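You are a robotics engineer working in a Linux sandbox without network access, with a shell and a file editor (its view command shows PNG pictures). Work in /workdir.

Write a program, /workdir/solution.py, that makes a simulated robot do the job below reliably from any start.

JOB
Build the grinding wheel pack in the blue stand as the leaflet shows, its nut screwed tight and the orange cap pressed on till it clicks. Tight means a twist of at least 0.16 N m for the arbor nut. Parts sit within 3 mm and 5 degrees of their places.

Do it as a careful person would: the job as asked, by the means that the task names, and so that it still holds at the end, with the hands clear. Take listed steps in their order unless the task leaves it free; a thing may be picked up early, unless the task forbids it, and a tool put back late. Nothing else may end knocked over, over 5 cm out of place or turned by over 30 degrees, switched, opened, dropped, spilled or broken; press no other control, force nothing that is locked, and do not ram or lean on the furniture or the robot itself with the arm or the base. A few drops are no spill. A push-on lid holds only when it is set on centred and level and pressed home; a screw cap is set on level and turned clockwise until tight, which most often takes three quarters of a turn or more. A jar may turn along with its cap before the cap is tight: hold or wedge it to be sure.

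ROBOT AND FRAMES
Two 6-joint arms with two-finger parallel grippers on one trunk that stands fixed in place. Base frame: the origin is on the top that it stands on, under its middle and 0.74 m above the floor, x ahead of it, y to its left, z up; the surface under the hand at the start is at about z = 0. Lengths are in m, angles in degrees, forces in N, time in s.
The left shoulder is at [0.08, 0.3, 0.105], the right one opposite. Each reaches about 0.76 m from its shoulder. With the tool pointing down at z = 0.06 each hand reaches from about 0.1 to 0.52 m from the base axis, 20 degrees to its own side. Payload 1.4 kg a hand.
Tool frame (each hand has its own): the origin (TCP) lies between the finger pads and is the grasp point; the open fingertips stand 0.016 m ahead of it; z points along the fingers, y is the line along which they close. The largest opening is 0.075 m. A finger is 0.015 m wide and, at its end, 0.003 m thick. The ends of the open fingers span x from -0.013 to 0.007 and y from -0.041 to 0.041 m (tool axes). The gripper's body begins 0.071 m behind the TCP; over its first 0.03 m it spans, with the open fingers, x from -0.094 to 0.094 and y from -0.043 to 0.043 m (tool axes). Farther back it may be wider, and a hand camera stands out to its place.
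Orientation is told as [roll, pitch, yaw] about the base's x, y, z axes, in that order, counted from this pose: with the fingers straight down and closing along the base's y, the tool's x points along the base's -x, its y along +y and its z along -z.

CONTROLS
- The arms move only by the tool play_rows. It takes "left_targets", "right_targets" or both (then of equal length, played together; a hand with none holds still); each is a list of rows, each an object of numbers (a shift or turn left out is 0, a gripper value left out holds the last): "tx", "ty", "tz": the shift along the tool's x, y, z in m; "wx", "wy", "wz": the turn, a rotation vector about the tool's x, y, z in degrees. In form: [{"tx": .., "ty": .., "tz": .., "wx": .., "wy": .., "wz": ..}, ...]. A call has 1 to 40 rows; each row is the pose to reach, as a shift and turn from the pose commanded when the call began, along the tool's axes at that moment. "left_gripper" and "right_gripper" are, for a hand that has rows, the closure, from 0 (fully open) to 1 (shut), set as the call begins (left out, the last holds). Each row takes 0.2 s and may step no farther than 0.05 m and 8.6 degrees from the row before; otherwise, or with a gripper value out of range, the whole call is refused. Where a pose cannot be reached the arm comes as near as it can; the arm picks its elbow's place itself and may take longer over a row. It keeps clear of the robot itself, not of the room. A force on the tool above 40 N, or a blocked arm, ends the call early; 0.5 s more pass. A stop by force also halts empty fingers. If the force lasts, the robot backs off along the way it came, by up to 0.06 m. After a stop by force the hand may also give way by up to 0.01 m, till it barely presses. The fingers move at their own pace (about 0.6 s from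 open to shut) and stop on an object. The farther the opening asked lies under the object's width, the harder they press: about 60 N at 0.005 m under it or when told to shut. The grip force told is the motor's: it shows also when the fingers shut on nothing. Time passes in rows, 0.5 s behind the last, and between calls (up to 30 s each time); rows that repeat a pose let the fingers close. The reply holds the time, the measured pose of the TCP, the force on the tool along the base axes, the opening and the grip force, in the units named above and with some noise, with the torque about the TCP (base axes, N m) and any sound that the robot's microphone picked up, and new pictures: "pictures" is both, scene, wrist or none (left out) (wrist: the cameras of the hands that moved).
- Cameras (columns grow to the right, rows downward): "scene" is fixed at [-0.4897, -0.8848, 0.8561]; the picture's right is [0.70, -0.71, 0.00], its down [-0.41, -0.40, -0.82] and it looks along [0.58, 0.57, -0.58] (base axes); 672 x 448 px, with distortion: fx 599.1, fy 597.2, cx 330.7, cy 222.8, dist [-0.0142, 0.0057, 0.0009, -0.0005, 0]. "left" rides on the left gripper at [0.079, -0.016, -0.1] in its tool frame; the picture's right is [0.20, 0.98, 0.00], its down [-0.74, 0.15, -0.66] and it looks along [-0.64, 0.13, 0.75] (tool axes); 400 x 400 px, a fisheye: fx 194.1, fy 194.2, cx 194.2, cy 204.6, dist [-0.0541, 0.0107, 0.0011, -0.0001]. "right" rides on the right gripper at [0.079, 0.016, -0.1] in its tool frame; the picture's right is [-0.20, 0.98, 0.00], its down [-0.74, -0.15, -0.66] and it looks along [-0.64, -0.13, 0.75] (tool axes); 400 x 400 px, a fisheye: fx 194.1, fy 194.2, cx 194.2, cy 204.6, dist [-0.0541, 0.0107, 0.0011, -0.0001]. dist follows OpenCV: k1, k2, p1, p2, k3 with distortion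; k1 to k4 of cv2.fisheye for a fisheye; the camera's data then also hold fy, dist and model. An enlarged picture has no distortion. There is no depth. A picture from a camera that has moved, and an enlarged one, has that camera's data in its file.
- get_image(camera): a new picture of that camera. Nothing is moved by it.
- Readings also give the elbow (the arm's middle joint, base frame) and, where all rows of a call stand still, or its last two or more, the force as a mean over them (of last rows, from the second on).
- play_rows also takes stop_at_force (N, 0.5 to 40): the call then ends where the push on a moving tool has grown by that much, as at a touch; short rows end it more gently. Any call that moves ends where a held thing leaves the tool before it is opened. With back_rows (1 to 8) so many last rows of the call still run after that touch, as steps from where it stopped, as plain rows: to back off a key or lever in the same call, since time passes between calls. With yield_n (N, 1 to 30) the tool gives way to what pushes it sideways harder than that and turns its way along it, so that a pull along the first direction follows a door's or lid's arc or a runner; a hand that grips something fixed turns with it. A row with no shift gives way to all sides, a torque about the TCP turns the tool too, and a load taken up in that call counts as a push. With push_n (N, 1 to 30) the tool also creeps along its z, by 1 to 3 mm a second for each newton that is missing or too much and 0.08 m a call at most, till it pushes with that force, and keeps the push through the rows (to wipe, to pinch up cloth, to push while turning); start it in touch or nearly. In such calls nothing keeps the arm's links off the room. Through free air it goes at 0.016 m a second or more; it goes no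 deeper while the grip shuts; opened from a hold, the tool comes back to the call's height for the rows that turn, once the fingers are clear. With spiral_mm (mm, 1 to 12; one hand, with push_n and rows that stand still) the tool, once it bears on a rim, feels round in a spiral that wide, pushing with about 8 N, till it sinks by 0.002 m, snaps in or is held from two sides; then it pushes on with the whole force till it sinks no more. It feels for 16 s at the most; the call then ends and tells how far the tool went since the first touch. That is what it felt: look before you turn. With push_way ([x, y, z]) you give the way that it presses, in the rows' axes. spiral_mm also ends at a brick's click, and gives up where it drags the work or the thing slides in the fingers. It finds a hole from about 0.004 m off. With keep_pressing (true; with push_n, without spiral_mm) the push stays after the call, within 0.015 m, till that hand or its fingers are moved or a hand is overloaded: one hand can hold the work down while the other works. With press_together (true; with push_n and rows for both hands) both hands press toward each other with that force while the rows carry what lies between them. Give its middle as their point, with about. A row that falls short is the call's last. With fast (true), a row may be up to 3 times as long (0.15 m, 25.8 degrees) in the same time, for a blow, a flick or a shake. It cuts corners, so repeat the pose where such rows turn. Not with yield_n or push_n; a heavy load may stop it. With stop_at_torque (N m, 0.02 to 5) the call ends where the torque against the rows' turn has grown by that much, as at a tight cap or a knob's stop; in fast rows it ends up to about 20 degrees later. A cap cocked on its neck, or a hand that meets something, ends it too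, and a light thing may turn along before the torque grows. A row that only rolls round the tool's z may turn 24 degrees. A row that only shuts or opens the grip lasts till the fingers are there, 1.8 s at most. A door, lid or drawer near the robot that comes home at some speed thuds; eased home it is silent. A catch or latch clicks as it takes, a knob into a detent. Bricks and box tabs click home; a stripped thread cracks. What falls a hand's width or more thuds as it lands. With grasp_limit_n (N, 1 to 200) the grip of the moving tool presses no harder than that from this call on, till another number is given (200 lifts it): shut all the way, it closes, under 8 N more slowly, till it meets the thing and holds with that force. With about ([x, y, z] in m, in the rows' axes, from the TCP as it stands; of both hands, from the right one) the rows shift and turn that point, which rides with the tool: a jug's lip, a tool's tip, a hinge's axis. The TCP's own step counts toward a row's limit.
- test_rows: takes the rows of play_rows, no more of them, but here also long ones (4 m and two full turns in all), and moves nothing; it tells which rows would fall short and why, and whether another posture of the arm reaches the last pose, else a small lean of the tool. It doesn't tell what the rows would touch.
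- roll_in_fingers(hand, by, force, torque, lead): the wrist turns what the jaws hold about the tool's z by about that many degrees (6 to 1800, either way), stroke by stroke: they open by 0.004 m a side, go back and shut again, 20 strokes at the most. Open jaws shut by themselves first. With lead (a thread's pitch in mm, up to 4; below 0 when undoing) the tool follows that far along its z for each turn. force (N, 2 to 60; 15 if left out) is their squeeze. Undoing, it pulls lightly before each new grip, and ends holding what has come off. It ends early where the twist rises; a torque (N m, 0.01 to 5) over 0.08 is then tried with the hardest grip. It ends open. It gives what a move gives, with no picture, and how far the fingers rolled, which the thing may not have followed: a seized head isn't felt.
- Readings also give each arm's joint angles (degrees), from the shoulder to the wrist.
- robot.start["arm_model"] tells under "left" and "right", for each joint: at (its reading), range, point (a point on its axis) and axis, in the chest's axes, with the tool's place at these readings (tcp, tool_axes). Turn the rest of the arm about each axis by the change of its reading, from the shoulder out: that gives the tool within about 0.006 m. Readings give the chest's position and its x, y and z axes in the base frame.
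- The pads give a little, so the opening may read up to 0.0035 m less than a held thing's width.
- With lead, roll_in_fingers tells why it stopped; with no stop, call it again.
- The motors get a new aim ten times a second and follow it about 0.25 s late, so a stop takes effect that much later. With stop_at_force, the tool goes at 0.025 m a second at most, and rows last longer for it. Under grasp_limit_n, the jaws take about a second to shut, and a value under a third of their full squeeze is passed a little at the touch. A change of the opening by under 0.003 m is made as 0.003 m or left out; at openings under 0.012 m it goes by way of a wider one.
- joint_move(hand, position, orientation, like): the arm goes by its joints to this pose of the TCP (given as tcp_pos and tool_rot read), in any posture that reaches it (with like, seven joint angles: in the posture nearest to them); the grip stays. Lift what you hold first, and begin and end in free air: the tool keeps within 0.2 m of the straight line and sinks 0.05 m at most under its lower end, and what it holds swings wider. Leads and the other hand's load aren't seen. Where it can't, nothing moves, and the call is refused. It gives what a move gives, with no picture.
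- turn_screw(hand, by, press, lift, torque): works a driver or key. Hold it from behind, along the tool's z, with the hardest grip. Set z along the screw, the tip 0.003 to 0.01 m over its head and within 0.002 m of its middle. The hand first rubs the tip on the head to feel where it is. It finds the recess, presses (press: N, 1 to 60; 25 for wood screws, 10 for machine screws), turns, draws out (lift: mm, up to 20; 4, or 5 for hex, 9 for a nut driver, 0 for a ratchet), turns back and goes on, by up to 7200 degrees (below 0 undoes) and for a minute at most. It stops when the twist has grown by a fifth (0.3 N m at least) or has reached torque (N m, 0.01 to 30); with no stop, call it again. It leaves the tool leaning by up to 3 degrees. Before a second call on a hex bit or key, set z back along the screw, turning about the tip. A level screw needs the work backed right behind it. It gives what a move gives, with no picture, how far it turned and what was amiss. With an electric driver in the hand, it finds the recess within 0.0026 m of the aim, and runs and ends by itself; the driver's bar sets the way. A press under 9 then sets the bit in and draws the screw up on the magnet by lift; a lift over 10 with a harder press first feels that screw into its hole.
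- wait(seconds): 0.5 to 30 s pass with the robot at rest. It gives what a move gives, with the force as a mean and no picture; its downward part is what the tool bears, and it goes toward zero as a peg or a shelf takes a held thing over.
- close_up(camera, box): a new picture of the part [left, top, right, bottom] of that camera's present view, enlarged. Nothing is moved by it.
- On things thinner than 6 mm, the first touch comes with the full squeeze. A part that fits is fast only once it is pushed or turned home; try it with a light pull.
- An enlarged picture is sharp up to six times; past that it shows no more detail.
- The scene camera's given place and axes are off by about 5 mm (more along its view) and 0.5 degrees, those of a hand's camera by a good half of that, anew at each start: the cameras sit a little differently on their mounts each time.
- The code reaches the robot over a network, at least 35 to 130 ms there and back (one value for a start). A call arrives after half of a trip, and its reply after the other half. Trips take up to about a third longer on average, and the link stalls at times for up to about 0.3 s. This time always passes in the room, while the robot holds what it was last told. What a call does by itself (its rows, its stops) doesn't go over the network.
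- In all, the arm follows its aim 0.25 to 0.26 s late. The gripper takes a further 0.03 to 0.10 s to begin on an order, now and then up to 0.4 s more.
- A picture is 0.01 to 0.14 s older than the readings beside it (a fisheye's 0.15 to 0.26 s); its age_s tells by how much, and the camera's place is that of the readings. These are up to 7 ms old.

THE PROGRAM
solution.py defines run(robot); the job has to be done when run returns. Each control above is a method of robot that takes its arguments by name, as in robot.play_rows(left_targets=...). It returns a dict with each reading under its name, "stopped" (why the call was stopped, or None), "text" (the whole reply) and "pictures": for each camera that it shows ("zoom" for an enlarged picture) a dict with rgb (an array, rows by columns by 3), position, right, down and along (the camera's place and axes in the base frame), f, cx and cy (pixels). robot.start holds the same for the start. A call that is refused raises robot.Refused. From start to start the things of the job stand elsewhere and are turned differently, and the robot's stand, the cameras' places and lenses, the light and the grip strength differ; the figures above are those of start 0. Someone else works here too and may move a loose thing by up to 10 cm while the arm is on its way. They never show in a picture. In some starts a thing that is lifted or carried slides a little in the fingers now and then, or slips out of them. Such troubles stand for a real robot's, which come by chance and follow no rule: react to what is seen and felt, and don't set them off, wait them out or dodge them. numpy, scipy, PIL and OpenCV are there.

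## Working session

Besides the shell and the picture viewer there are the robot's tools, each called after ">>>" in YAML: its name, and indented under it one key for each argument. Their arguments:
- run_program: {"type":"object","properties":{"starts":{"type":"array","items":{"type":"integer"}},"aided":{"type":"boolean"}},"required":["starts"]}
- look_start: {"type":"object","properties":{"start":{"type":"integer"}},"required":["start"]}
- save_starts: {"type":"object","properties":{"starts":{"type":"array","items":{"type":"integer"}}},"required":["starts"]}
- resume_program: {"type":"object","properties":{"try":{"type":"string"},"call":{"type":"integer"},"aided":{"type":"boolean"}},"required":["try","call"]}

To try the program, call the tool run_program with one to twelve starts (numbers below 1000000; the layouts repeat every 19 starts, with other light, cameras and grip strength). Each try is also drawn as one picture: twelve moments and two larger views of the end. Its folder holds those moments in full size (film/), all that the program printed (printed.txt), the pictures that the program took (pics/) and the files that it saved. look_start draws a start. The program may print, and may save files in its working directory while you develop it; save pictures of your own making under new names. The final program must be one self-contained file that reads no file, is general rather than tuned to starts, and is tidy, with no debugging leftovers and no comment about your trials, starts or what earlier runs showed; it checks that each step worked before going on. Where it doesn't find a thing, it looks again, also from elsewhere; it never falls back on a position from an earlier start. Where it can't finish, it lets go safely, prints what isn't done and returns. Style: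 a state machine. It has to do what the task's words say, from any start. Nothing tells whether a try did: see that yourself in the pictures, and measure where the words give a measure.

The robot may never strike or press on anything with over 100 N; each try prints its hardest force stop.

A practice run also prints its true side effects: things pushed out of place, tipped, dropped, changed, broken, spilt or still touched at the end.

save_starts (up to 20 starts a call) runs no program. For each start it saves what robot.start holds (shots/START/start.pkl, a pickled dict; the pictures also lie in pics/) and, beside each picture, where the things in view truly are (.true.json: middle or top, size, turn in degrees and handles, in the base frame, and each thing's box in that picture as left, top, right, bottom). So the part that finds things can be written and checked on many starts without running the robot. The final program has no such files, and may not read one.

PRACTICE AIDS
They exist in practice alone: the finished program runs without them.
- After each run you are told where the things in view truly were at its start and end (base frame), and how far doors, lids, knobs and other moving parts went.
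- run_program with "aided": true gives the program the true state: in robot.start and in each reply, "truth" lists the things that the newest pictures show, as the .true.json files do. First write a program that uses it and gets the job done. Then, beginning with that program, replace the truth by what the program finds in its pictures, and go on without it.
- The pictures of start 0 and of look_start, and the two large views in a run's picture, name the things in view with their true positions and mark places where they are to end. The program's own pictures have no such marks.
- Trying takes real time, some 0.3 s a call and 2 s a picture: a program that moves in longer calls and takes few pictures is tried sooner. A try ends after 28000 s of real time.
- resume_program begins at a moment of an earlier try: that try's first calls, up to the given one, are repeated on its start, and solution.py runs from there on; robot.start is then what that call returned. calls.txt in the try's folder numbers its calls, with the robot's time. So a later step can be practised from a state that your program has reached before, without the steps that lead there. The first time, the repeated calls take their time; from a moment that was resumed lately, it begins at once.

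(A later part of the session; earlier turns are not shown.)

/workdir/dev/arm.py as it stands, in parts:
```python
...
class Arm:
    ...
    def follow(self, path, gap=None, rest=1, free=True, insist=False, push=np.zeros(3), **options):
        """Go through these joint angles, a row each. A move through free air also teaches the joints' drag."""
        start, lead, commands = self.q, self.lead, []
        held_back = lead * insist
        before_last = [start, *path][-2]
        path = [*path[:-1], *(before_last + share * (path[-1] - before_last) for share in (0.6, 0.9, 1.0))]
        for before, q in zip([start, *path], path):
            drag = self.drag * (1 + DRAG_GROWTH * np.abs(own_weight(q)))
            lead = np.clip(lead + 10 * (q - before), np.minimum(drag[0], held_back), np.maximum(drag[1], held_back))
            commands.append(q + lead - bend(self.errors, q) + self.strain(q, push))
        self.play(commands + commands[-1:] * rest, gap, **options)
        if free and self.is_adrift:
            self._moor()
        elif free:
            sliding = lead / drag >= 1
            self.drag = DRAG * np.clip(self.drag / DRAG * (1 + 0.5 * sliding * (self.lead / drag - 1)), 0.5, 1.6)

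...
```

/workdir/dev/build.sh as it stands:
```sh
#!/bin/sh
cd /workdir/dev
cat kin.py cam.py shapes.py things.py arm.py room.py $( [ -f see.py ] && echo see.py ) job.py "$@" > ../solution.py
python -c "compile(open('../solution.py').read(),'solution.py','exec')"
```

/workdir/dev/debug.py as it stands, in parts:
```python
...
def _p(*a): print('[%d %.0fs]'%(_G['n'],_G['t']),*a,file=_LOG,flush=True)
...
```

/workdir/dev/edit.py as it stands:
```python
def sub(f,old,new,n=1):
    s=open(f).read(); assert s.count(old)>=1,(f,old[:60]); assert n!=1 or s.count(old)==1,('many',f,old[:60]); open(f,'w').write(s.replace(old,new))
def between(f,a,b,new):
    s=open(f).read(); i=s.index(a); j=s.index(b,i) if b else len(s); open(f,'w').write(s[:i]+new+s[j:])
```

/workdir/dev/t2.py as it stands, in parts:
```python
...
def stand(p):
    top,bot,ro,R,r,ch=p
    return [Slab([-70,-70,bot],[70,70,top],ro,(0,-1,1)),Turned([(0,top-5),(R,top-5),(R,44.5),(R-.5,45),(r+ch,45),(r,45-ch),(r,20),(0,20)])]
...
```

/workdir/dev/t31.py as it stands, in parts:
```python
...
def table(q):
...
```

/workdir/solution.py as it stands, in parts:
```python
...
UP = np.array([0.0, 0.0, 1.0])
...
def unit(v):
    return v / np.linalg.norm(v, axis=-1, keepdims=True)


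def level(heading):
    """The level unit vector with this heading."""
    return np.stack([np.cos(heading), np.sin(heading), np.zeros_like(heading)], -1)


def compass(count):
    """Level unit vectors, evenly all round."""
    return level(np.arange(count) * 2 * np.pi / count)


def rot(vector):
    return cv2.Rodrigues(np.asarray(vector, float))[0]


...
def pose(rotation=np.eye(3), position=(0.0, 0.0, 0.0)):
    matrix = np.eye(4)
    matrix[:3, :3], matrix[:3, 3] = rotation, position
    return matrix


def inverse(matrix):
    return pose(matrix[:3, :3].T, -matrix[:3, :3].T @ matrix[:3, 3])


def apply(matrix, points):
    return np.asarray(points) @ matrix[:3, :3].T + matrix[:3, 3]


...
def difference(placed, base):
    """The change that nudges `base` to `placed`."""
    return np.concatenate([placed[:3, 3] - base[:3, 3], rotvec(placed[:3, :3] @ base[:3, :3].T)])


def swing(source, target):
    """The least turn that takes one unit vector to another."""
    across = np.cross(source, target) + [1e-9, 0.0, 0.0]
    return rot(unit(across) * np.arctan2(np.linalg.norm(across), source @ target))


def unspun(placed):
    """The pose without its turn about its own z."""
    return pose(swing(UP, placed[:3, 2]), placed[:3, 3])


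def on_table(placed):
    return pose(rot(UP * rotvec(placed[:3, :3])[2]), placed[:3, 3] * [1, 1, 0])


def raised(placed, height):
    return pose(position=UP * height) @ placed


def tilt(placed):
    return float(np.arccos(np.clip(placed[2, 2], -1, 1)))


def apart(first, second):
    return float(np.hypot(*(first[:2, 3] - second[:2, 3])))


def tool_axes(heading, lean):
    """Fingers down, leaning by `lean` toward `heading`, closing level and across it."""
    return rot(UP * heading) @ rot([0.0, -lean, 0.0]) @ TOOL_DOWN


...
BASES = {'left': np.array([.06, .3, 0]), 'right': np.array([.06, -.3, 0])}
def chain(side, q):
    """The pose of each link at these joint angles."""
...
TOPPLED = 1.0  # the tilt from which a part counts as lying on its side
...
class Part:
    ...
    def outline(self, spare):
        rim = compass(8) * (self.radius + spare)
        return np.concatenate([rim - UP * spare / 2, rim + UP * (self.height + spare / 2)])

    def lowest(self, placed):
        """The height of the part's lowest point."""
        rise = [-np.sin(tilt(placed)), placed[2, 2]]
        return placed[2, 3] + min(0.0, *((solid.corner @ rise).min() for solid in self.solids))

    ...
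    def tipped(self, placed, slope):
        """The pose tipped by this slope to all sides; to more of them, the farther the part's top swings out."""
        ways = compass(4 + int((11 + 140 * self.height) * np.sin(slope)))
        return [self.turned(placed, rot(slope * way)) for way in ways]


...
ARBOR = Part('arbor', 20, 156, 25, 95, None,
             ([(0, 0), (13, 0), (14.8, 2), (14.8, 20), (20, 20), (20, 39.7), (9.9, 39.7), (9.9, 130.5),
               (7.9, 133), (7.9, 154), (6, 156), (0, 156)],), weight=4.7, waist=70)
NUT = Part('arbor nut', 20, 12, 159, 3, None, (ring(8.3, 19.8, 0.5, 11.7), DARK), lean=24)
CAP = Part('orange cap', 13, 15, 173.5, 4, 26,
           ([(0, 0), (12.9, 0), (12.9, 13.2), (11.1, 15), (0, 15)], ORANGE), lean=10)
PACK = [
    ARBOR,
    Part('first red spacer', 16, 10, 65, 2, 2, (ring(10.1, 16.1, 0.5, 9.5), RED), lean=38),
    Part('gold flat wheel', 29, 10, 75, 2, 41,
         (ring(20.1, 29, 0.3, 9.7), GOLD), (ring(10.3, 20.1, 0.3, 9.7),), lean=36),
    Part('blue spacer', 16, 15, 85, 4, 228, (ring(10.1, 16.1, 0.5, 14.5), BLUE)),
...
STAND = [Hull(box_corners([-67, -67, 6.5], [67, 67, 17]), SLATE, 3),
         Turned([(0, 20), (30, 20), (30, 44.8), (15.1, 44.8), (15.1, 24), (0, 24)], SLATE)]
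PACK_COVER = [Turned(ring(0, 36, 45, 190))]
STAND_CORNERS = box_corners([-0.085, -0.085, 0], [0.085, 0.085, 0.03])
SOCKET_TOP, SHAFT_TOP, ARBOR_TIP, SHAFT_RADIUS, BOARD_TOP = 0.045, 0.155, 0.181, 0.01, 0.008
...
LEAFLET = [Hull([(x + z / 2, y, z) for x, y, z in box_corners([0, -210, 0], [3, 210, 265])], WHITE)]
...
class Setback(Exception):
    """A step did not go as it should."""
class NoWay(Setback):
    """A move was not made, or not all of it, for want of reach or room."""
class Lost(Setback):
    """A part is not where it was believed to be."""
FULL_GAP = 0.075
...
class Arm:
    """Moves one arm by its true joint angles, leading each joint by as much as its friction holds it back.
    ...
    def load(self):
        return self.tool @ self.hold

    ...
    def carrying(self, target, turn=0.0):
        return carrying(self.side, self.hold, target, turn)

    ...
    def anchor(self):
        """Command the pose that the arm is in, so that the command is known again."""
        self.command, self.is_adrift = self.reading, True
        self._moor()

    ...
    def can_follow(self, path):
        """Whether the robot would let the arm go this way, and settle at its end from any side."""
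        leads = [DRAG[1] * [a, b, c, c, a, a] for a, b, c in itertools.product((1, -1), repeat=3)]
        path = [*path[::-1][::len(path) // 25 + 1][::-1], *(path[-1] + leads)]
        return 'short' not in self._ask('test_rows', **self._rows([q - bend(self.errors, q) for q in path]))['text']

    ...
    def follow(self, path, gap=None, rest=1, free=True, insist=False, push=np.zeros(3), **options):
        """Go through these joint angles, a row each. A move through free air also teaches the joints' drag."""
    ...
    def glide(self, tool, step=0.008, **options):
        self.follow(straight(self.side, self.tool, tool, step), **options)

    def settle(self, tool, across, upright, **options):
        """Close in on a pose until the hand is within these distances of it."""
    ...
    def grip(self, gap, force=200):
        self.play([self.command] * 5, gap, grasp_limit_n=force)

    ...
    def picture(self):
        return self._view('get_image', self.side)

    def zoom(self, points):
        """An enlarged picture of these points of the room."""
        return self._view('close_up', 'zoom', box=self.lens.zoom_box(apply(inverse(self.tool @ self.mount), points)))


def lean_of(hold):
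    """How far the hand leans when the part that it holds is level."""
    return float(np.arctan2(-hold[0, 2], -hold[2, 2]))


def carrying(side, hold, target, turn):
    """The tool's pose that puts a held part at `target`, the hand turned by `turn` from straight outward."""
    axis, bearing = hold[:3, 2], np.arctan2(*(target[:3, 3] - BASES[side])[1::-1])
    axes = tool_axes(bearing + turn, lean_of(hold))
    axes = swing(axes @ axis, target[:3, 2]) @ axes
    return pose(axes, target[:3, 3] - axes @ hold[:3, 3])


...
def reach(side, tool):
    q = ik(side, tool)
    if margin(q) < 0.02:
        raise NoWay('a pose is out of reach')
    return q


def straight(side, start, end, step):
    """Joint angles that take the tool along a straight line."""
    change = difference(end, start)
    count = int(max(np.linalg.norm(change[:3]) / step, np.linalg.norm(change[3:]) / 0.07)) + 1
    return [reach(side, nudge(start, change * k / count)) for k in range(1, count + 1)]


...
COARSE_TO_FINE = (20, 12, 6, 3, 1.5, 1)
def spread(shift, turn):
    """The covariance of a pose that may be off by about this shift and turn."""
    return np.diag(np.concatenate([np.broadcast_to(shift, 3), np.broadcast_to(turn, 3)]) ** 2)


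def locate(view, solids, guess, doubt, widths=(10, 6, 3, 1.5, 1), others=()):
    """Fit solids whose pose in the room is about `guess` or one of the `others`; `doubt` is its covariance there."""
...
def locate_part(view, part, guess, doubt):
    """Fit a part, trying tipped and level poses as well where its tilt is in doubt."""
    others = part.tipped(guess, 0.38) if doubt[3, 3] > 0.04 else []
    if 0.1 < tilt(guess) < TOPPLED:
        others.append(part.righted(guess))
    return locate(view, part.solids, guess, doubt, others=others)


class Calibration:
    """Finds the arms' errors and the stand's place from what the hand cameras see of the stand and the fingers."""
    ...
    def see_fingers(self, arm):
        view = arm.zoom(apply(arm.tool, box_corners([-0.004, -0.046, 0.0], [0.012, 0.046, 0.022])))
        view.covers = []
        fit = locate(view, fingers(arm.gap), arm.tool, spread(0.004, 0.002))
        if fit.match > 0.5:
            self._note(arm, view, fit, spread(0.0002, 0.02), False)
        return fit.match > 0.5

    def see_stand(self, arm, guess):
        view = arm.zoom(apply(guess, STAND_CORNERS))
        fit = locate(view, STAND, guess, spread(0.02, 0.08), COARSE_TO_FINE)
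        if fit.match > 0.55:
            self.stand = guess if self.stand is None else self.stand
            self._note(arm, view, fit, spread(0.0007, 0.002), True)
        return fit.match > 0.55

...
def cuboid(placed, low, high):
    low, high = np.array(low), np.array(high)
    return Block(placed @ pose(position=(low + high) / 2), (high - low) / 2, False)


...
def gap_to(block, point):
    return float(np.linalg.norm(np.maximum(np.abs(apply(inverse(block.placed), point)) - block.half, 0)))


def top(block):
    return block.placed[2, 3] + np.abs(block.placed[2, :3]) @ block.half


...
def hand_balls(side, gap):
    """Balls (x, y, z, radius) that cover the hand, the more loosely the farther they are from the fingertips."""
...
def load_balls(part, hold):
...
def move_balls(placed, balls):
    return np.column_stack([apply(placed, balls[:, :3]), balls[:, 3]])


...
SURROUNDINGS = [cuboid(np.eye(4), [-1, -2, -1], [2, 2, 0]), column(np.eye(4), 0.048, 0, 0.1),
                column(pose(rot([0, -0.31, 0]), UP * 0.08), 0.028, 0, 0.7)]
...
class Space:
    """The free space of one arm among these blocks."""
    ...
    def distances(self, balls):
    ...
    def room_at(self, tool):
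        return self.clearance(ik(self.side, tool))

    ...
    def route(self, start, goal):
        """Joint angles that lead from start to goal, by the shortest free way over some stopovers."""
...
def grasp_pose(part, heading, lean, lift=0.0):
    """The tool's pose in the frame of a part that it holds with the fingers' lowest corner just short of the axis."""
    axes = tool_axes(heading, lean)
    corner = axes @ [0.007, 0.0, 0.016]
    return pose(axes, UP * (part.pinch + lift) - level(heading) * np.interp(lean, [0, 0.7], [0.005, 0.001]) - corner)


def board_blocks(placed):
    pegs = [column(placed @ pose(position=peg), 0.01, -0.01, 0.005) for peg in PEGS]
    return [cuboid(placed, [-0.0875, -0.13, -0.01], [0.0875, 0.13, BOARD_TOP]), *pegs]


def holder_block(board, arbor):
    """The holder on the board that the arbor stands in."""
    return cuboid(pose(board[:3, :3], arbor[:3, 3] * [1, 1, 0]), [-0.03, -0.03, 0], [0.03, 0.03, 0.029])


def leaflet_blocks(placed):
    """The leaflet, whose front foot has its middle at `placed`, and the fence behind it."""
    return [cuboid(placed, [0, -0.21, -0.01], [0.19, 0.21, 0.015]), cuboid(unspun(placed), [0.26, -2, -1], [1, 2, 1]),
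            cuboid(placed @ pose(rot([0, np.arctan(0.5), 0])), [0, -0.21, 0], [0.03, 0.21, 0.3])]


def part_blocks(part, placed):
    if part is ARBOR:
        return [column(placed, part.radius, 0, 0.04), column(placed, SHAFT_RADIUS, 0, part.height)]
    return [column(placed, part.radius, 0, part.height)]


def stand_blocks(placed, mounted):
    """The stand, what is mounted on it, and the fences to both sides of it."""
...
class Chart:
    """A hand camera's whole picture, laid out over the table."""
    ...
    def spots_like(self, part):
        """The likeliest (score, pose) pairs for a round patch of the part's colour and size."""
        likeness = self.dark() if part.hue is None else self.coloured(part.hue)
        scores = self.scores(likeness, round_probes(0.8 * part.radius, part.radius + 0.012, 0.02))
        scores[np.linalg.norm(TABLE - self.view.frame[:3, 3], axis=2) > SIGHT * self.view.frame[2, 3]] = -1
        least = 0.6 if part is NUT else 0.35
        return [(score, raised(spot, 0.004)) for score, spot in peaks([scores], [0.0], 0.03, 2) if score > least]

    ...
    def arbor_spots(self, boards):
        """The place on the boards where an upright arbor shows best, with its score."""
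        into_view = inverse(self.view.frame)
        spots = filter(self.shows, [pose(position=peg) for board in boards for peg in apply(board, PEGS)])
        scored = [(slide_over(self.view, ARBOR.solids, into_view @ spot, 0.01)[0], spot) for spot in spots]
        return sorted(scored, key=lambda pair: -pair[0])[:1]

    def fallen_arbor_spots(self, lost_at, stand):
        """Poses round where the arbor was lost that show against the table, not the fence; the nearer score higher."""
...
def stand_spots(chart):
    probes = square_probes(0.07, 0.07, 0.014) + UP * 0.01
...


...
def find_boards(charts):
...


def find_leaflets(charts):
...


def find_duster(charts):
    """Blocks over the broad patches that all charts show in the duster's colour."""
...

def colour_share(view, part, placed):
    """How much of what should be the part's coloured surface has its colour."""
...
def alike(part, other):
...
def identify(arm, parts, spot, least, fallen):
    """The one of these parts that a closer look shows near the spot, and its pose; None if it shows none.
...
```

```bash
cd /workdir/dev; cat > job.py <<'E'


# ---------------------------------------------------------------- the bench: what is known of it, and working on it

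HOVER = 0.012  # how high over the socket or the arbor's tip a part is lined up
SEAT_PLAY, SEAT_TILT = 0.003, 0.08  # how far a mounted part may be off its place
THREAD_START, THREAD_PITCH, STROKE, TIGHT = 0.168, 0.0015, np.radians(55), 0.16
# Where a hand looks from: how far out from its arm's base, how high, and with what lean.
HIGH_VIEW, NEAR_VIEW, FAR_VIEW = (0.24, 0.22, 0.35), (0.19, 0.15, 0.0), (0.38, 0.2, 0.45)
# Where to aim beside the axis (ahead of the hand, to its left), by how often the part has caught.
AIMS = np.array([(-0.5, 0), (-1, 0), (-3, 0), (2.5, 0), (-0.5, 0), (-1, 2.5), (-1, -2.5), (-5.5, 0), (4.5, 0)]) / 1000


def grip_width(part):
    return 2 * (SHAFT_RADIUS if part is ARBOR else part.radius)


def open_gap(part):
    return min(FULL_GAP, grip_width(part) + (0.03 if part is ARBOR else 0.014))


def footing(part, placed):
    """The frame that grasps are told in: the part's own, or a level one under the waist of a toppled part."""
    if tilt(placed) < TOPPLED:
        return placed
    return pose(position=apply(placed, UP * part.waist) - UP * (part.pinch + 0.002 + 0.006 * np.sin(tilt(placed))))


class Grasp(collections.namedtuple('Grasp', 'arm part heading lean lift roll')):
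    """A way to take a part: `lift` raises the fingertips above its pinch height, `roll` tips the hand sideways."""

    def tool(self, placed, above=0.0):
        rolled = footing(self.part, placed) @ pose(rot(self.roll * level(self.heading)), UP * self.part.height / 2)
        return rolled @ grasp_pose(self.part, self.heading, self.lean, self.lift + above - self.part.height / 2)

    def approach(self, placed):
        return self.tool(placed, self.part.height - self.part.pinch + 0.025)

    def is_like(self, other):
        return self.arm is other.arm and abs(self.heading - other.heading) < 0.3 and abs(self.lean - other.lean) < 0.15


def pinches(part):
    """The (lift, roll) pairs that keep both fingertips on the part's side."""
    rolls = (0.0,) if part is ARBOR else (0.0, 0.12, -0.12, 0.24, -0.24)
    return [(lift, roll) for lift in np.arange(0, 0.009, 0.002) for roll in rolls
            if part.pinch + lift + part.radius * abs(roll) < part.height - (0.002 if roll else 0.0035)]


def centred(part, hold):
    """The part's pose in the hand once the fingers have drawn it square to their middle."""
    pinch = pose(position=UP * max(part.pinch, part.height / 2))
    held, flat = hold @ pinch, np.array([1, 0, 1])
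    return pose(swing(held[:3, 2], unit(held[:3, 2] * flat)) @ held[:3, :3], held[:3, 3] * flat) @ inverse(pinch)


def station(arm, heading, out, height, lean, turn=0.0):
    """A pose of the tool, told from its arm's base."""
    return pose(tool_axes(heading + turn, lean), BASES[arm.side] + level(heading) * out + UP * height)


class Bench:
    """What has been seen of the bench, and the looks and moves that the job's steps are made of."""

    def __init__(self, robot):
        self.arms = [Arm(robot, side) for side in BASES]
        self.arms[1].other, self.arms[0].other = self.arms
        self.arm = self.arms[0]  # the arm at work
        self.boards, self.leaflets, self.duster, self.holder = [], [], [], []
        self.stand = None  # the stand's pose on the table
        self.axis = None  # the stand's pose as the working hand last saw it
        self.lying, self.last_seen, self.mounted = {}, {}, []
        self.handled = None  # the part that was gripped last, the only one that may have fallen
        self.tried, self.catches = [], 0  # the grasps tried on the present part, and how often it has caught
        self.height, self.turn = 0.0, 0.0  # the nut's height, and the hand's turn about it

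    @property
    def to_do(self):
        return PACK[len(self.mounted):]

    @property
    def part(self):
        return self.to_do[0]

    # ------------------------------------------------------------ moving about

    def blocks(self, without=None):
        blocks = SURROUNDINGS + self.duster + self.holder
        blocks += [block for board in self.boards for block in board_blocks(board)]
        blocks += [block for leaflet in self.leaflets for block in leaflet_blocks(leaflet)]
        blocks += [block for part, placed in self.lying.items() if part is not without
                   for block in part_blocks(part, placed)]
        return blocks + (stand_blocks(self.stand, self.mounted) if self.stand is not None else [])

    def space(self, arm, gap=None, without=None, alone=False):
        """The arm's free space; `alone` leaves out its load and the other arm."""
        blocks, hand = self.blocks(without), hand_balls(arm.side, arm.gap if gap is None else gap)
        if not alone:
            other = arm.other
            blocks.append(cuboid(other.tool, [-0.1, -0.05, -0.22], [0.1, 0.05, 0.016]))
            blocks.append(cuboid(chain(other.side, other.q)[2], [-0.03, -0.06, 0.32], [0.31, 0.06, 0.47]))
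            if arm.part:
                hand = np.concatenate([hand, load_balls(arm.part, arm.hold)])
        return Space(arm.side, blocks, hand)

    def travel(self, tool, gap=None):
        arm = self.arm
        arm.follow(self.space(arm, gap).route(arm.q, reach(arm.side, tool)), gap)

    def park(self):
        arm, space = self.arm, self.space(self.arm)
        outward = np.sign(BASES[arm.side][1])
        poses = [station(arm, outward * heading, 0.23, 0.25, 0.5) for heading in (0.9, 0.6, 0.3, 0.0)]
        self.travel(max(poses, key=lambda tool: min(space.room_at(tool), 0.02)), None if arm.part else FULL_GAP)

    def use(self, arm):
        """Go on with this arm, once the other is out of its way."""
        if arm is not self.arm:
            self.park()
        self.arm = arm
        return arm

    def tour(self, stations):
        """Bring a hand to each of these (arm, pose) pairs that is free."""
        for arm, tool in stations:
            if self.space(arm, FULL_GAP, alone=True).room_at(tool) > 0.005:
                with contextlib.suppress(NoWay):
                    self.use(arm)
                    self.travel(tool, FULL_GAP)
                    yield arm

    def outlooks(self, *views, shift=0.0):
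        return [(arm, station(arm, (heading + shift) * (-1) ** k, *view))
                for k, view in enumerate(views) for arm in self.arms for heading in np.linspace(-1.25, 1.25, 5)]

    def is_over_stand(self, placed):
        return self.stand is not None and apart(placed, self.stand) < 0.04

    def entry(self, part):
        return raised(self.stand, (SOCKET_TOP if part is ARBOR else ARBOR_TIP) + HOVER)

    def back_off(self):
        """Lift the hand clear of the arbor, or of the table, as far as it reaches straight up."""
        arm = self.arm
        clear = self.entry(self.part)[2, 3] - arm.load[2, 3] if arm.part else ARBOR_TIP + 0.04 - arm.tool[2, 3]
        lift = clear if self.is_over_stand(arm.tool) else min(0.02 + self.part.height, 0.2 - arm.tool[2, 3])
        if lift > 0.005:
            with contextlib.suppress(NoWay):
                arm.glide(raised(arm.tool, lift), 0.012, free=False)

    # ------------------------------------------------------------ looking

    def pack_solids(self):
        return STAND + [solid for part in self.mounted for solid in part.lifted(part.seat)]

    def chart(self):
        view = self.arm.picture()
        view.covers += [(LEAFLET, inverse(view.frame) @ leaflet) for leaflet in self.leaflets]
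        if self.mounted:
            view.covers.append((PACK_COVER, inverse(view.frame) @ self.stand))
        return Chart(view)

    def look_at(self, part, guess, doubt, covers=()):
        spare = 0.006 + 2 * np.sqrt(doubt[0, 0]) + part.height * np.sqrt(doubt[3, 3])
        view = self.arm.zoom(apply(guess, part.outline(spare)))
        view.covers += [(solids, inverse(view.frame) @ placed) for solids, placed in covers]
        fit = locate_part(view, part, guess, doubt)
        if fit.match < 0.37 or colour_share(view, part, fit.placed) < 0.5:
            raise Lost(f'the {part.name} is not where it was expected')
        return unspun(fit.placed)

    def look_at_load(self, turn=0.08):
        """See how the held part sits in the fingers, where it may have slid."""
        arm = self.arm
        guess = arm.tool @ centred(arm.part, arm.hold)
        try:
            placed = self.look_at(arm.part, guess, spread(0.003, turn))
        except Lost:
            placed = self.look_at(arm.part, guess, spread(0.007, 0.3))
        arm.hold = inverse(arm.tool) @ placed

    def look_at_stand(self):
        arm = self.arm
        view = arm.zoom(apply(self.stand, STAND_CORNERS))
        part_at = arm.load if arm.part else raised(self.stand, self.part.seat)
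        view.covers.append((self.part.solids, inverse(view.frame) @ part_at))
        fit = locate(view, self.pack_solids(), self.stand, spread(0.005, [0.005, 0.005, 0.03]), COARSE_TO_FINE[1:])
        if fit.match < 0.4:
            self.find_stand()
            raise Setback('the stand is not where it was')
        self.axis, self.stand = fit.placed, on_table(fit.placed)

    def find_stand(self):
        for spot in stand_spots(Chart(self.arm.picture())):
            view = self.arm.zoom(apply(spot, STAND_CORNERS))
            fit = locate(view, self.pack_solids(), spot, spread(0.02, [0.02, 0.02, 0.1]), COARSE_TO_FINE)
            if fit.match > 0.45:
                self.stand = on_table(fit.placed)
                return

    def look_on_arbor(self, part):
        """Where the part is: on its seat, or else stuck somewhere above it."""
        heights = [part.seat + 0.008] if part is ARBOR else np.arange(part.seat + 0.008, ARBOR_TIP + 0.008, 0.015)
        guesses = [(part.seat, spread([0.002, 0.002, 0.005], 0.03))]
        guesses += [(height, spread([0.003, 0.003, 0.008], 0.3)) for height in heights]
        covers = [(self.pack_solids(), self.axis)]
        for height, doubt in guesses:
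            with contextlib.suppress(Lost):
                placed = self.look_at(part, self.axis @ pose(position=UP * height), doubt, covers)
                if placed[2, 3] - self.axis[2, 3] > part.seat - SEAT_PLAY:
                    return placed
        raise Lost(f'the {part.name} is not on the stand')

    def is_taken(self, spot, sought):
        """Whether a known part lies at the spot. Only the handled part may have fallen onto another."""
        return any(apart(spot, placed) < part.radius + 0.01 for part, placed in self.lying.items()
                   if sought is not self.handled or alike(part, sought))

    def likely_spots(self):
        """The (spot, part) pairs where a missing part may lie in the hand's view, the likeliest first."""
        chart, spots = self.chart(), []
        for part in self.to_do:
            if part in self.lying:
                continue
            if part is not ARBOR:
                places = chart.spots_like(part)
            elif self.handled:
                places = chart.fallen_arbor_spots(self.last_seen[ARBOR], self.stand)
            else:
                places = chart.arbor_spots(self.boards)
            spots += [(score, spot, part) for score, spot in places]
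        return [(spot, part) for _, spot, part in sorted(spots, key=lambda entry: -entry[0])]

    def scan(self):
        """Look for the missing parts from where the hand is."""
        looked = []
        for spot, part in self.likely_spots():
            off_duster = min((gap_to(block, spot[:3, 3]) for block in self.duster), default=1.0)
            is_old = any(np.allclose(spot, other, atol=0.015) and alike(part, kind) for other, kind in looked)
            if is_old or part in self.lying or not off_duster or self.is_taken(spot, part):
                continue
            looked.append((spot, part))
            kin = [part] + [other for other in self.to_do if other is not part and alike(part, other)]
            found = identify(self.arm, kin, spot, 0.45 if off_duster > 0.05 else 0.55, self.handled)
            if found and not self.is_taken(found[1], part):
                twins = [other for other in self.to_do if other.sections == found[0].sections]
                self.note(min(twins, key=lambda twin: twin in self.lying), found[1])

    def note(self, part, placed):
        self.lying[part] = self.last_seen[part] = placed
        if part is ARBOR and not self.handled:
            holder = [holder_block(board, placed) for board in self.boards if apart(board, placed) < 0.11]
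            self.holder = holder or self.holder
        return placed

    def resting(self, part, placed):
        """The part's pose, lifted out of the table or the board if it was seen to lie too low."""
        offsets = [np.abs(apply(inverse(board), placed[:3, 3])[:2]) for board in self.boards]
        on_board = any(np.all(offset < [0.08, 0.122]) for offset in offsets)
        return raised(placed, max(0.0, BOARD_TOP * on_board - part.lowest(placed)))

    # ------------------------------------------------------------ choosing how to take up and lay down

    def can_mount(self, space, part, hold, spare):
        """Whether a hand that holds the part like this can bring it over the stand, with this much to spare."""
        lean, leeway = np.degrees(lean_of(hold)), 1000 * spare
        above = raised(self.entry(part), 0.006 + spare)
        turns = (-0.6, 0.6) if part is NUT else (0.0,)
        return (5 + leeway < lean < (35 if part in (NUT, CAP) else 47) - leeway
                and all(space.room_at(carrying(space.side, hold, above, turn)) > 0 for turn in turns))

    def leans(self, arm, part):
        """The leans of the hand (degrees) with which this arm can mount the part."""
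        space = self.space(arm, grip_width(part), alone=True)
        return [lean for lean in range(10, 43, 2)
                if self.can_mount(space, part, inverse(grasp_pose(part, 0.0, np.radians(lean))), 0.004)]

    def rated_grasps(self, part, placed, arm):
        """The (cost, grasp) pairs of this arm, whatever may be in their way."""
        mounting, axis = self.leans(arm, part), placed[:3, 2] @ footing(part, placed)[:3, :3]
        for turn in range(-120, 121, 10):
            heading = arm.bearing(placed[:3, 3]) + np.radians(turn)
            ahead, across, upward = axis @ rot(UP * heading)
            if abs(across) > 0.12:
                continue
            base = 0.25 * abs(turn) + 40 * np.linalg.norm(placed[:3, 3] - BASES[arm.side])
            base += 50 * sum(other.arm is arm and abs(other.heading - heading) < 0.4 for other in self.tried)
            for lean, (lift, roll) in itertools.product({*range(-54, 43, 6), *mounting[:1]}, pinches(part)):
                held = 2 * round((lean + np.degrees(np.arctan2(ahead, upward))) / 2)
                held = (held + 180) % 360 - 180
                awkward = abs(held - part.lean) + 60 * (held not in mounting) + 4 * max(0, abs(held) - 54)
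                grasp = Grasp(arm, part, heading, np.radians(lean), lift, roll)
                yield base + awkward + 5000 * lift + 250 * abs(roll), grasp

    def grasps(self, part, placed, arms):
        """The ways to take the part that touch nothing else, the best first. Little room adds to a grasp's cost."""
        axes, tall = footing(part, placed)[:3, :3], [block for block in self.blocks(part) if top(block) > 0.09]
        spaces = {arm: self.space(arm, open_gap(part), part, alone=True) for arm in arms}
        among_tall = {arm: Space(arm.side, tall, spaces[arm].hand) for arm in arms}
        rated = [pair for arm in arms for pair in self.rated_grasps(part, placed, arm)]
        options = [(cost, number, False, grasp) for number, (cost, grasp) in enumerate(rated)]
        heapq.heapify(options)
        while options:
            cost, number, is_free, grasp = heapq.heappop(options)
            if is_free:
                yield grasp
                continue
            space, tool = spaces[grasp.arm], grasp.tool(placed)
            room = space.room_at(tool)
            if room <= -0.006 or space.room_at(grasp.approach(placed)) <= 0.003:
                continue
            aside = min(space.room_at(pose(position=0.004 * axes @ way) @ tool) for way in compass(4))
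            off_tall = min(among_tall[grasp.arm].room_at(grasp.tool(placed, up)) for up in (0.0, 0.01, 0.02, 0.03))
            if off_tall > 0.002:
                cost += min(80, 15000 * max(0.0, 0.0005 - aside)) + 30000 * max(0.0, -0.001 - room)
                cost += np.interp(off_tall, [0.002, 0.01, 0.025], [160, 30, 0])
                heapq.heappush(options, (cost, number, True, grasp))

    def come_to(self, part, placed, arms):
        """Bring a hand over the part for the best grasp that it can get to. A setback on the way counts against it."""
        barred = []
        for grasp in itertools.islice(self.grasps(part, self.resting(part, placed), arms), 400):
            if any(grasp.is_like(other) for other in barred):
                continue
            barred.append(grasp)
            arm = self.use(grasp.arm)
            if abs(arm.gap - open_gap(part)) > 0.004:
                arm.grip(open_gap(part))
            with contextlib.suppress(NoWay):
                path = self.space(arm).route(arm.q, reach(arm.side, grasp.approach(placed)))
                if arm.can_follow(path + straight(arm.side, grasp.approach(placed), grasp.tool(placed), 0.02)):
                    self.tried.append(grasp)
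                    arm.follow(path)
                    return self.tried.pop()
        raise NoWay(f'no hand can get at the {part.name}')

    def settings(self, part):
        """Poses to let the held part go in: level, else tipped so little that it rights itself, else on its side."""
        yield np.eye(4)
        lean = lean_of(self.arm.hold)
        for most, fall in ((0.65, 0.0), (0.85, 0.012), (1.2, 0.045)):
            slant = lean - np.clip(lean, -most, most)
            if 0 < abs(slant) < part.tipping - 0.1:
                yield pose(rot([0, slant, 0]), UP * (part.radius * abs(np.sin(slant)) + fall))
        yield pose(rot([0, np.copysign(np.pi / 2, lean), 0]), UP * part.radius)

    def free_spots(self, part, space):
        """Places on the table and between the boards' pegs with room for the part."""
        spots = [pose(position=(x, self.stand[1, 3] + y, 0))
                 for x in np.arange(0.1, 0.46, 0.02) for y in np.arange(-0.46, 0.47, 0.02)]
        spots += [pose(position=apply(board, [0, y, BOARD_TOP])) for board in self.boards for y in (-0.0425, 0.0425)]
        rim = np.column_stack([compass(12) * (part.radius + 0.02) + UP * 0.003, np.full(12, 0.002)])
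        balls = np.concatenate([rim, rim * [0.4, 0.4, 1, 1]])
        return [spot for spot in spots if space.distances(move_balls(spot, balls)).min() > 0]

    def plan_rest(self, part):
        """A pose, and a turn of the hand, to lay the part down in so that an arm can take it up for mounting."""
        giver, giving = self.arm, self.space(self.arm, open_gap(part))
        spots, now, options = self.free_spots(part, giving), giver.load[:3, 3], []
        for taker in self.arms:
            taking = self.space(taker, open_gap(part), alone=True)
            for lean, spot in itertools.product(self.leans(taker, part)[::3], spots):
                span = np.linalg.norm(spot[:3, 3] - BASES[taker.side])
                cost = abs(lean - part.lean) + 200 * abs(span - 0.32) + 30 * np.linalg.norm(spot[:3, 3] - now)
                tool = spot @ grasp_pose(part, taker.bearing(spot[:3, 3]), np.radians(lean))
                options.append((cost, taking, spot, tool))
        options.sort(key=lambda option: option[0])
        for target in self.settings(part):
            turns = sorted(np.radians([0, 30, -30, 60, -60, 100, -100]), key=lambda turn: target[0, 2] * np.cos(turn))
            for _, taking, spot, tool in options:
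                if taking.room_at(raised(tool, 0.01)) <= 0.006:
                    continue
                for turn in turns:
                    placed = spot @ pose(rot(UP * (giver.bearing(spot[:3, 3]) + turn))) @ target
                    if all(giving.room_at(giver.carrying(raised(placed, up), turn)) > 0.008 for up in (0.015, 0.025)):
                        return unspun(placed), turn
        raise Setback(f'there is no place to lay the {part.name} down')

    # ------------------------------------------------------------ gripping, and moving along and about the arbor

    def take(self, part):
        self.handled = part
        self.arm.grip(0.0)
        if not self.holds(part):
            raise Setback(f'the fingers missed the {part.name}')

    def holds(self, part):
        return -0.005 < self.arm.gap - grip_width(part) < 0.002

    def let_go(self):
        """Open the fingers; slowly at first for the arbor, which is tall and easily tipped."""
        arm = self.arm
        part, arm.part = arm.part, None
        if part is ARBOR:
            arm.grip(0.0, 8)
            arm.grip(grip_width(part) + 0.003, 8)
        arm.grip(open_gap(part))

    def on_axis(self, height, turn=0.0):
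        """The tool's pose that puts the held part on the stand's axis at this height."""
        return self.arm.carrying(self.axis @ pose(position=UP * height), turn)

    @property
    def load_height(self):
        return (inverse(self.axis) @ self.arm.load)[2, 3]

    def hover(self, height, turn=0.0):
        """Bring the held part onto the axis at this height, and see that it is there."""
        arm = self.arm
        aim = rot(UP * (arm.bearing(self.stand[:3, 3]) + turn))[:, :2] @ AIMS[self.catches]
        arm.hold = inverse(arm.tool) @ pose(position=-aim) @ arm.load
        for _ in range(4):
            arm.settle(self.on_axis(height, turn), 0.001, 0.003)
            self.look_at_stand()
            if apart(arm.load, self.axis @ pose(position=UP * height)) < 0.0014:
                break

    def lower(self, height, at_least, turn=0.0):
        """Move the held part down the axis, a little at a time so that it never presses hard where it catches."""
        for stage in [*np.arange(self.load_height - 0.018, height + 0.004, -0.018), height]:
            self.arm.glide(self.on_axis(stage, turn), 0.003, free=False)
            if self.load_height > stage + 0.009:
                break
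        if self.load_height > at_least:
            raise Setback(f'the {self.part.name} caught on its way down')

    def twist(self, end, push=0.0, step=0.1):
        """Turn the hand about the arbor at the nut's height, pushing down; gives the twist felt at the end."""
        arm, turns = self.arm, np.linspace(self.turn, end, int(abs(end - self.turn) / step) + 2)[1:]
        path = [reach(arm.side, self.on_axis(self.height + 0.001, turn)) for turn in turns]
        arm.follow(path, push=-UP * push, free=False)
        self.turn = end
        force, torque = arm.reply[arm.side + '_ft_force'], arm.reply[arm.side + '_wrist_torque']
        return float((torque + np.cross(arm.tool[:3, 3] - arm.load[:3, 3], force))[2])

    def stroke(self):
        """The turns at which a clockwise stroke of the hand begins and ends."""
        space = self.space(self.arm, alone=True)
        turns = [turn for turn in np.linspace(-STROKE, STROKE, 23)
                 if space.room_at(self.on_axis(ARBOR_TIP + HOVER, turn)) > 0]
        return max([0.3, *turns]), min([-0.3, *turns])

    def regrip_nut(self, turn):
        arm = self.arm
        arm.grip(open_gap(NUT))
        self.twist(turn, step=0.12)
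        arm.settle(self.on_axis(self.height + 0.001, turn), 0.0015, 0.0015)
        self.take(NUT)


# ---------------------------------------------------------------- the job, as a state machine

State = enum.Enum('State', 'RISE CALIBRATE MAP SEARCH PICK PASS_ON ALIGN INSERT SLIDE THREAD SCREW TIGHTEN PRESS '
                           'CHECK RECOVER FINISH')
PATIENCE = 24  # how often a state may be entered for one part
VAIN_SEARCHES = 4  # how often a search may come to nothing


class Job(Bench):
    """Each state is a method that does its step, checks it and names the next state."""

    def __init__(self, robot):
        super().__init__(robot)
        self.failed = self.trouble = None  # the state that last went wrong, and how
        self.vain_searches = 0
        self.is_fast = False  # whether the nut was felt to be tight, or the cap heard to click

    def work(self, state):
        visits = collections.Counter()
        while state is not State.FINISH and visits[state, self.part] < PATIENCE:
            visits[state, self.part] += 1
            try:
                state = getattr(self, state.name.lower())()
            except (Setback, np.linalg.LinAlgError) as setback:
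                self.failed, self.trouble, state = state, setback, State.RECOVER
        self.finish()

    def rise(self):
        """Lift both hands above all that stands on the table."""
        for arm in self.arms:
            arm.glide(pose(tool_axes(0, 0.35), [*arm.tool[:2, 3], 0.23]), 0.02, free=False)
            arm.anchor()
        return State.CALIBRATE

    def calibrate(self):
        """Find the stand, and learn each arm's errors by looking at it from several sides."""
        calibration = Calibration(self.arms)
        for arm in self.arms:
            headings = -np.sign(BASES[arm.side][1]) * np.array([0.65, 0.2, 1.1, -0.3])
            for _ in self.tour((arm, station(arm, heading, *HIGH_VIEW)) for heading in headings):
                if any(calibration.see_stand(arm, spot) for spot in stand_spots(self.chart())):
                    break
        if calibration.stand is None:
            raise Setback('the blue stand was not found')
        for arm in self.arms:
            place = calibration.stand[:3, 3]
            bearing, span = arm.bearing(place), np.linalg.norm(place - BASES[arm.side])
            views = ((0.25, 0.22, 0.21, 0.4, -0.75), (-0.2, 0.25, 0.21, 0.35, 0.7), (0, 0.2, 0.2, 0.22),
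                     (0, span - 0.06, 0.22, 0.75), (0, span - 0.01, 0.2, 0.7 if span > 0.48 else 0.5))
            fingers_seen = 0
            for _ in self.tour((arm, station(arm, bearing + aside, *view)) for aside, *view in views):
                fingers_seen += fingers_seen < 2 and calibration.see_fingers(arm)
                calibration.see_stand(arm, calibration.stand)
        self.stand = calibration.stand
        return State.MAP

    def map(self):
        """Find the things to keep clear of."""
        charts = [Chart(arm.picture()) for arm in self.tour(self.outlooks(HIGH_VIEW))]
        if not charts:
            raise Setback('no hand could get to a place to look from')
        self.boards, self.leaflets, self.duster = find_boards(charts), find_leaflets(charts), find_duster(charts)
        return State.SEARCH

    def search(self):
        """Look round for the parts, from other places each time; the low ones only once the tall arbor is known."""
        part = self.part
        stations = self.outlooks(HIGH_VIEW, NEAR_VIEW, FAR_VIEW, shift=0.2 * np.sin(2 * self.vain_searches))
        if part in self.last_seen:
            stations.sort(key=lambda pair: apart(pair[1], self.last_seen[part]))
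        wanted = [part] if part in self.last_seen else self.to_do
        safe = ((arm, tool) for arm, tool in stations if tool[2, 3] > 0.19 or ARBOR in (*self.lying, *self.mounted))
        for _ in self.tour(safe):
            self.scan()
            if all(other in self.lying for other in wanted):
                break
        if part in self.lying:
            return State.PICK
        self.vain_searches += 1
        self.trouble = f'the {part.name} was not found'
        return State.MAP if self.vain_searches < VAIN_SEARCHES else State.FINISH

    def pick(self):
        """Close in on the next part, looking at it twice on the way, and take it up."""
        part = self.part
        if part not in self.lying:
            return State.SEARCH
        placed = self.resting(part, self.lying[part])
        sway = 0.3 if part is not ARBOR else 0.01 if tilt(placed) < 0.06 else 0.05
        arm = self.come_to(part, placed, self.arms).arm
        placed = self.note(part, self.look_at(part, placed, spread([0.008, 0.008, 0.005], sway)))
        grasp = self.come_to(part, placed, [arm])
        self.tried.append(grasp)
        arm.settle(grasp.tool(placed, 0.004), 0.008, 0.008)
        placed = self.note(part, self.look_at(part, placed, spread(0.003, min(sway, 0.05))))
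        arm.settle(grasp.tool(placed), 0.0015, 0.001, free=False)
        self.take(part)
        arm.part, arm.hold, self.catches = part, inverse(arm.tool) @ self.lying.pop(part), 0
        is_half_mounted = self.is_over_stand(placed) and abs(placed[2, 3] - part.seat - 0.004) < 0.008
        if is_half_mounted and part in (NUT, CAP):
            self.look_at_stand()
            self.height, self.turn = self.load_height, grasp.heading - arm.bearing(placed[:3, 3])
            return State.SCREW if part is NUT else State.PRESS
        lifted = grasp.tool(placed, 0.045 if part is ARBOR else 0.028)
        arm.glide(lifted, free=False)
        arm.settle(lifted, 0.012, 0.008, free=False)
        if self.is_over_stand(placed):
            self.back_off()
        with contextlib.suppress(Lost):
            self.look_at_load(0.3 if grasp.roll else 0.08)
        return State.ALIGN

    def pass_on(self):
        """Lay the held part down where it can be taken up in a better way."""
        arm, part = self.arm, self.arm.part
        spot, turn = self.plan_rest(part)
        self.travel(arm.carrying(raised(spot, 0.025), turn))
        with contextlib.suppress(Lost):
            self.look_at_load()
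        arm.glide(arm.carrying(raised(spot, -0.002), turn), 0.004, free=False)
        self.let_go()
        self.note(part, spot)
        self.tried = []
        self.back_off()
        if 0.5 < tilt(spot) < part.tipping:
            del self.lying[part]
        return State.PICK

    def align(self):
        """Carry the part over the stand, and see both from there; if the part has slid, line it up again."""
        arm, part = self.arm, self.part
        if self.catches >= len(AIMS) or not self.can_mount(self.space(arm, alone=True), part, arm.hold, 0.0):
            return State.PASS_ON
        self.travel(arm.carrying(raised(self.entry(part), 0.006)))
        arm.glide(arm.carrying(self.entry(part)))
        before = arm.load
        try:
            self.look_at_load()
        except Lost:
            return State.PASS_ON if self.holds(part) else State.RECOVER
        if np.linalg.norm(difference(unspun(arm.load), unspun(before)) / ([0.005] * 3 + [0.1] * 3)) > 1:
            return State.ALIGN
        self.look_at_stand()
        return {ARBOR: State.INSERT, NUT: State.THREAD, CAP: State.PRESS}.get(part, State.SLIDE)

    def insert(self):
        """Set the arbor into the stand's socket."""
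        self.hover(SOCKET_TOP + 0.005)
        self.lower(ARBOR.seat + 0.001, ARBOR.seat + 0.01)
        self.let_go()
        return State.CHECK

    def slide(self):
        """Lead a spacer, wheel or washer down the arbor, as far as the arbor's tip leaves room for the hand."""
        hold, seat = self.arm.hold, self.part.seat
        palm_on_tip = ARBOR_TIP - (0.071 + hold[2, 3]) / -hold[2, 2]
        self.hover(ARBOR_TIP + 0.004)
        self.lower(max(seat + 0.001, palm_on_tip + 0.012), max(seat + 0.012, SHAFT_TOP - 0.003))
        self.let_go()
        return State.CHECK

    def thread(self):
        """Wind the hand back, and set the nut level onto the thread."""
        self.height, self.turn = ARBOR_TIP + HOVER, 0.0
        self.twist(self.stroke()[0])
        self.look_at_load()
        self.look_at_stand()
        self.hover(ARBOR_TIP + 0.004, self.turn)
        self.lower(THREAD_START, THREAD_START + 0.006, self.turn)
        self.height = THREAD_START
        return State.SCREW

    def screw(self):
        """Run the nut down, stroke by stroke, until two strokes in a row go harder than the free ones."""
        first, last = self.stroke()
        turns_to_go = (self.height - NUT.seat) / THREAD_PITCH
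        felt = []
        while len(felt) * (first - last) < 2 * np.pi * (1.2 * turns_to_go + 1.5):
            if self.turn < first:
                self.regrip_nut(first)
            self.height = max(NUT.seat, self.height - THREAD_PITCH * (first - last) / (2 * np.pi))
            felt.append(self.twist(last, push=10))
            self.twist(last)
            if len(felt) > 2 and min(felt[-2:]) > np.percentile(felt, 25) + 0.06:
                break
        return State.TIGHTEN

    def tighten(self):
        """Turn the nut while pushing the arbor into its socket, whose friction holds it until the nut is tight.

        A stroke with open fingers tells how much of the twist that is felt is the arm's own friction.
        """
        self.arm.grip(open_gap(NUT))
        self.twist(0.3)
        idle, felt = self.twist(-0.3), []
        for push in (27, 31):
            self.regrip_nut(0.3)
            self.twist(0.3, push / 2)
            felt.append(self.twist(-0.3, push) - idle)
            self.twist(-0.3)
        self.is_fast = max(felt) >= TIGHT
        print(f'The nut was turned with a twist of {max(felt):.2f} N m.')
        self.let_go()
        return State.CHECK

    def press(self):
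        """Set the cap on the arbor's tip, and push harder step by step until it clicks."""
        arm = self.arm
        if self.load_height > ARBOR_TIP + 0.002:
            self.hover(ARBOR_TIP + 0.004)
        for push in (0, 6, 12, 18, 24, 30):
            arm.glide(self.on_axis(self.load_height if push else CAP.seat), 0.002, push=-UP * push, free=False)
            self.is_fast = any(sound in arm.reply['text'] for sound in ('snap', 'click'))
            if self.is_fast:
                break
        arm.glide(self.on_axis(self.load_height), free=False)
        if not self.is_fast:
            raise Setback('the cap did not click')
        self.let_go()
        return State.CHECK

    def check(self):
        """Draw the empty hand back and see whether the part sits where it belongs."""
        part = self.part
        self.back_off()
        self.look_at_stand()
        self.last_seen[part] = self.stand
        placed = self.note(part, self.look_on_arbor(part))
        seen = inverse(self.axis) @ placed
        if seen[2, 3] > part.seat + SEAT_PLAY or tilt(seen) > SEAT_TILT:
            raise Setback(f'the {part.name} does not sit right')
        if part in (NUT, CAP) and not self.is_fast:
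            raise Setback(f'the {part.name} is not fast')
        del self.lying[part]
        self.mounted.append(part)
        self.tried, self.is_fast, self.trouble = [], False, None
        return State.PICK if self.to_do else State.FINISH

    def recover(self):
        """Get the hand clear after a setback, and find the step to go on with."""
        arm, part = self.arm, self.part
        if self.stand is None:
            return State.CALIBRATE
        at_stand = arm.part is not None and self.is_over_stand(arm.load)
        self.catches += self.failed in (State.INSERT, State.SLIDE, State.THREAD, State.PRESS)
        if arm.part and (not self.holds(part) or at_stand and self.failed in (State.SCREW, State.TIGHTEN)):
            self.last_seen[part] = arm.load
            if not at_stand and arm.load[2, 3] < 0.05:
                self.note(part, self.resting(part, on_table(arm.load)))
            arm.part = None
        if not arm.part and arm.gap < open_gap(part) - 0.004:
            arm.grip(open_gap(part))
        self.back_off()
        if arm.part or at_stand:
            return State.ALIGN if arm.part else State.CHECK
        if isinstance(self.trouble, (Lost, NoWay)):
            self.lying.pop(part, None)
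        return State.MAP if isinstance(self.trouble, NoWay) else State.PICK

    def finish(self):
        """Lay down what is still held, draw the hand clear, and tell how far the job got."""
        for step in (self.back_off, self.pass_on) * 3:
            if self.arm.part:
                with contextlib.suppress(Setback):
                    step()
        with contextlib.suppress(Setback):
            self.park()
        if self.to_do:
            print(f'Not done ({self.trouble or "too many attempts"}):', ', '.join(part.name for part in self.to_do))
        else:
            print('The wheel pack is built, and its cap has clicked.')


def run(robot):
    Job(robot).work(State.RISE)
E
./build.sh; awk 'length>120 {print FNR": "length}' ../solution.py; cat > /tmp/lint.py <<'E'
import ast,re,builtins,collections
s=open('/workdir/solution.py').read(); t=ast.parse(s)
defs=[n.name for n in ast.walk(t) if isinstance(n,(ast.FunctionDef,ast.ClassDef))]
defs+=[n.id for a in t.body if isinstance(a,ast.Assign) for n in ast.walk(a) if isinstance(n,ast.Name) and isinstance(n.ctx,ast.Store)]
loads=collections.Counter([n.id for n in ast.walk(t) if isinstance(n,ast.Name) and isinstance(n.ctx,ast.Load)]+[n.attr for n in ast.walk(t) if isinstance(n,ast.Attribute) and isinstance(n.ctx,ast.Load)])
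print('unused',[d for d in defs if not loads[d]])
print('attrs',{n.attr for n in ast.walk(t) if isinstance(n,ast.Attribute) and isinstance(n.ctx,ast.Store) and not loads[n.attr]})
g={}; exec(s,g)
import symtable
def w(tb):
    for sy in tb.get_symbols():
        if sy.is_global() and sy.is_referenced() and sy.get_name() not in g and not hasattr(builtins,sy.get_name()): print('undef',tb.get_name(),sy.get_name())
    for c in tb.get_children(): w(c)
w(symtable.symtable(s,'s','exec'))
for f in ast.walk(t):
    if isinstance(f,ast.FunctionDef):
        l={n.id for n in ast.walk(f) if isinstance(n,ast.Name) and isinstance(n.ctx,ast.Load)}
        u={n.id for n in ast.walk(f) if isinstance(n,ast.Name) and isinstance(n.ctx,ast.Store)}|{a.arg for a in f.args.args}
        if u-l-{'_','self'}: print('unusedvar',f.name,u-l-{'_','self'})
print(len(s.split('\n')),'lines')
E
python /tmp/lint.py; grep -n "rest=\|\.left\b\|self.robot" ../solution.py
```

```text
unused ['run', 'calibrate', 'search', 'pick', 'align', 'insert', 'slide', 'thread', 'screw', 'tighten', 'press', 'check', 'recover']
attrs set()
undef top x
undef top y
undef top z
undef top base
undef top block
1928 lines
570:        self.robot, self.side = robot, side
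618:            return getattr(self.robot, control)(**arguments)
619:        except self.robot.Refused as refusal:
668:    def follow(self, path, gap=None, rest=1, free=True, insist=False, push=np.zeros(3), **options):
```

```bash
cd /workdir/dev; python - <<'E'
from edit import *
sub('arm.py','gap=None, rest=1, free','gap=None, free')
sub('arm.py','commands + commands[-1:] * rest','commands + commands[-1:]')
E
cat > x11.py <<'E'

_ti=Job.tighten
def _tighten(s):
    r=_ti(s)
    if not _G.get('once'): _G['once']=1; s.is_fast=False
    return r
Job.tighten=_tighten
_al=Job.align
def _align(s):
    if PACK.index(s.part)==3 and not _G.get('drift'):
        _G['drift']=1; s.arm.command,s.arm.is_adrift=s.arm.reading,True; _p('DRIFT')
    return _al(s)
Job.align=_align
E
./build.sh debug.py x11.py
```

```text
(no output)
```

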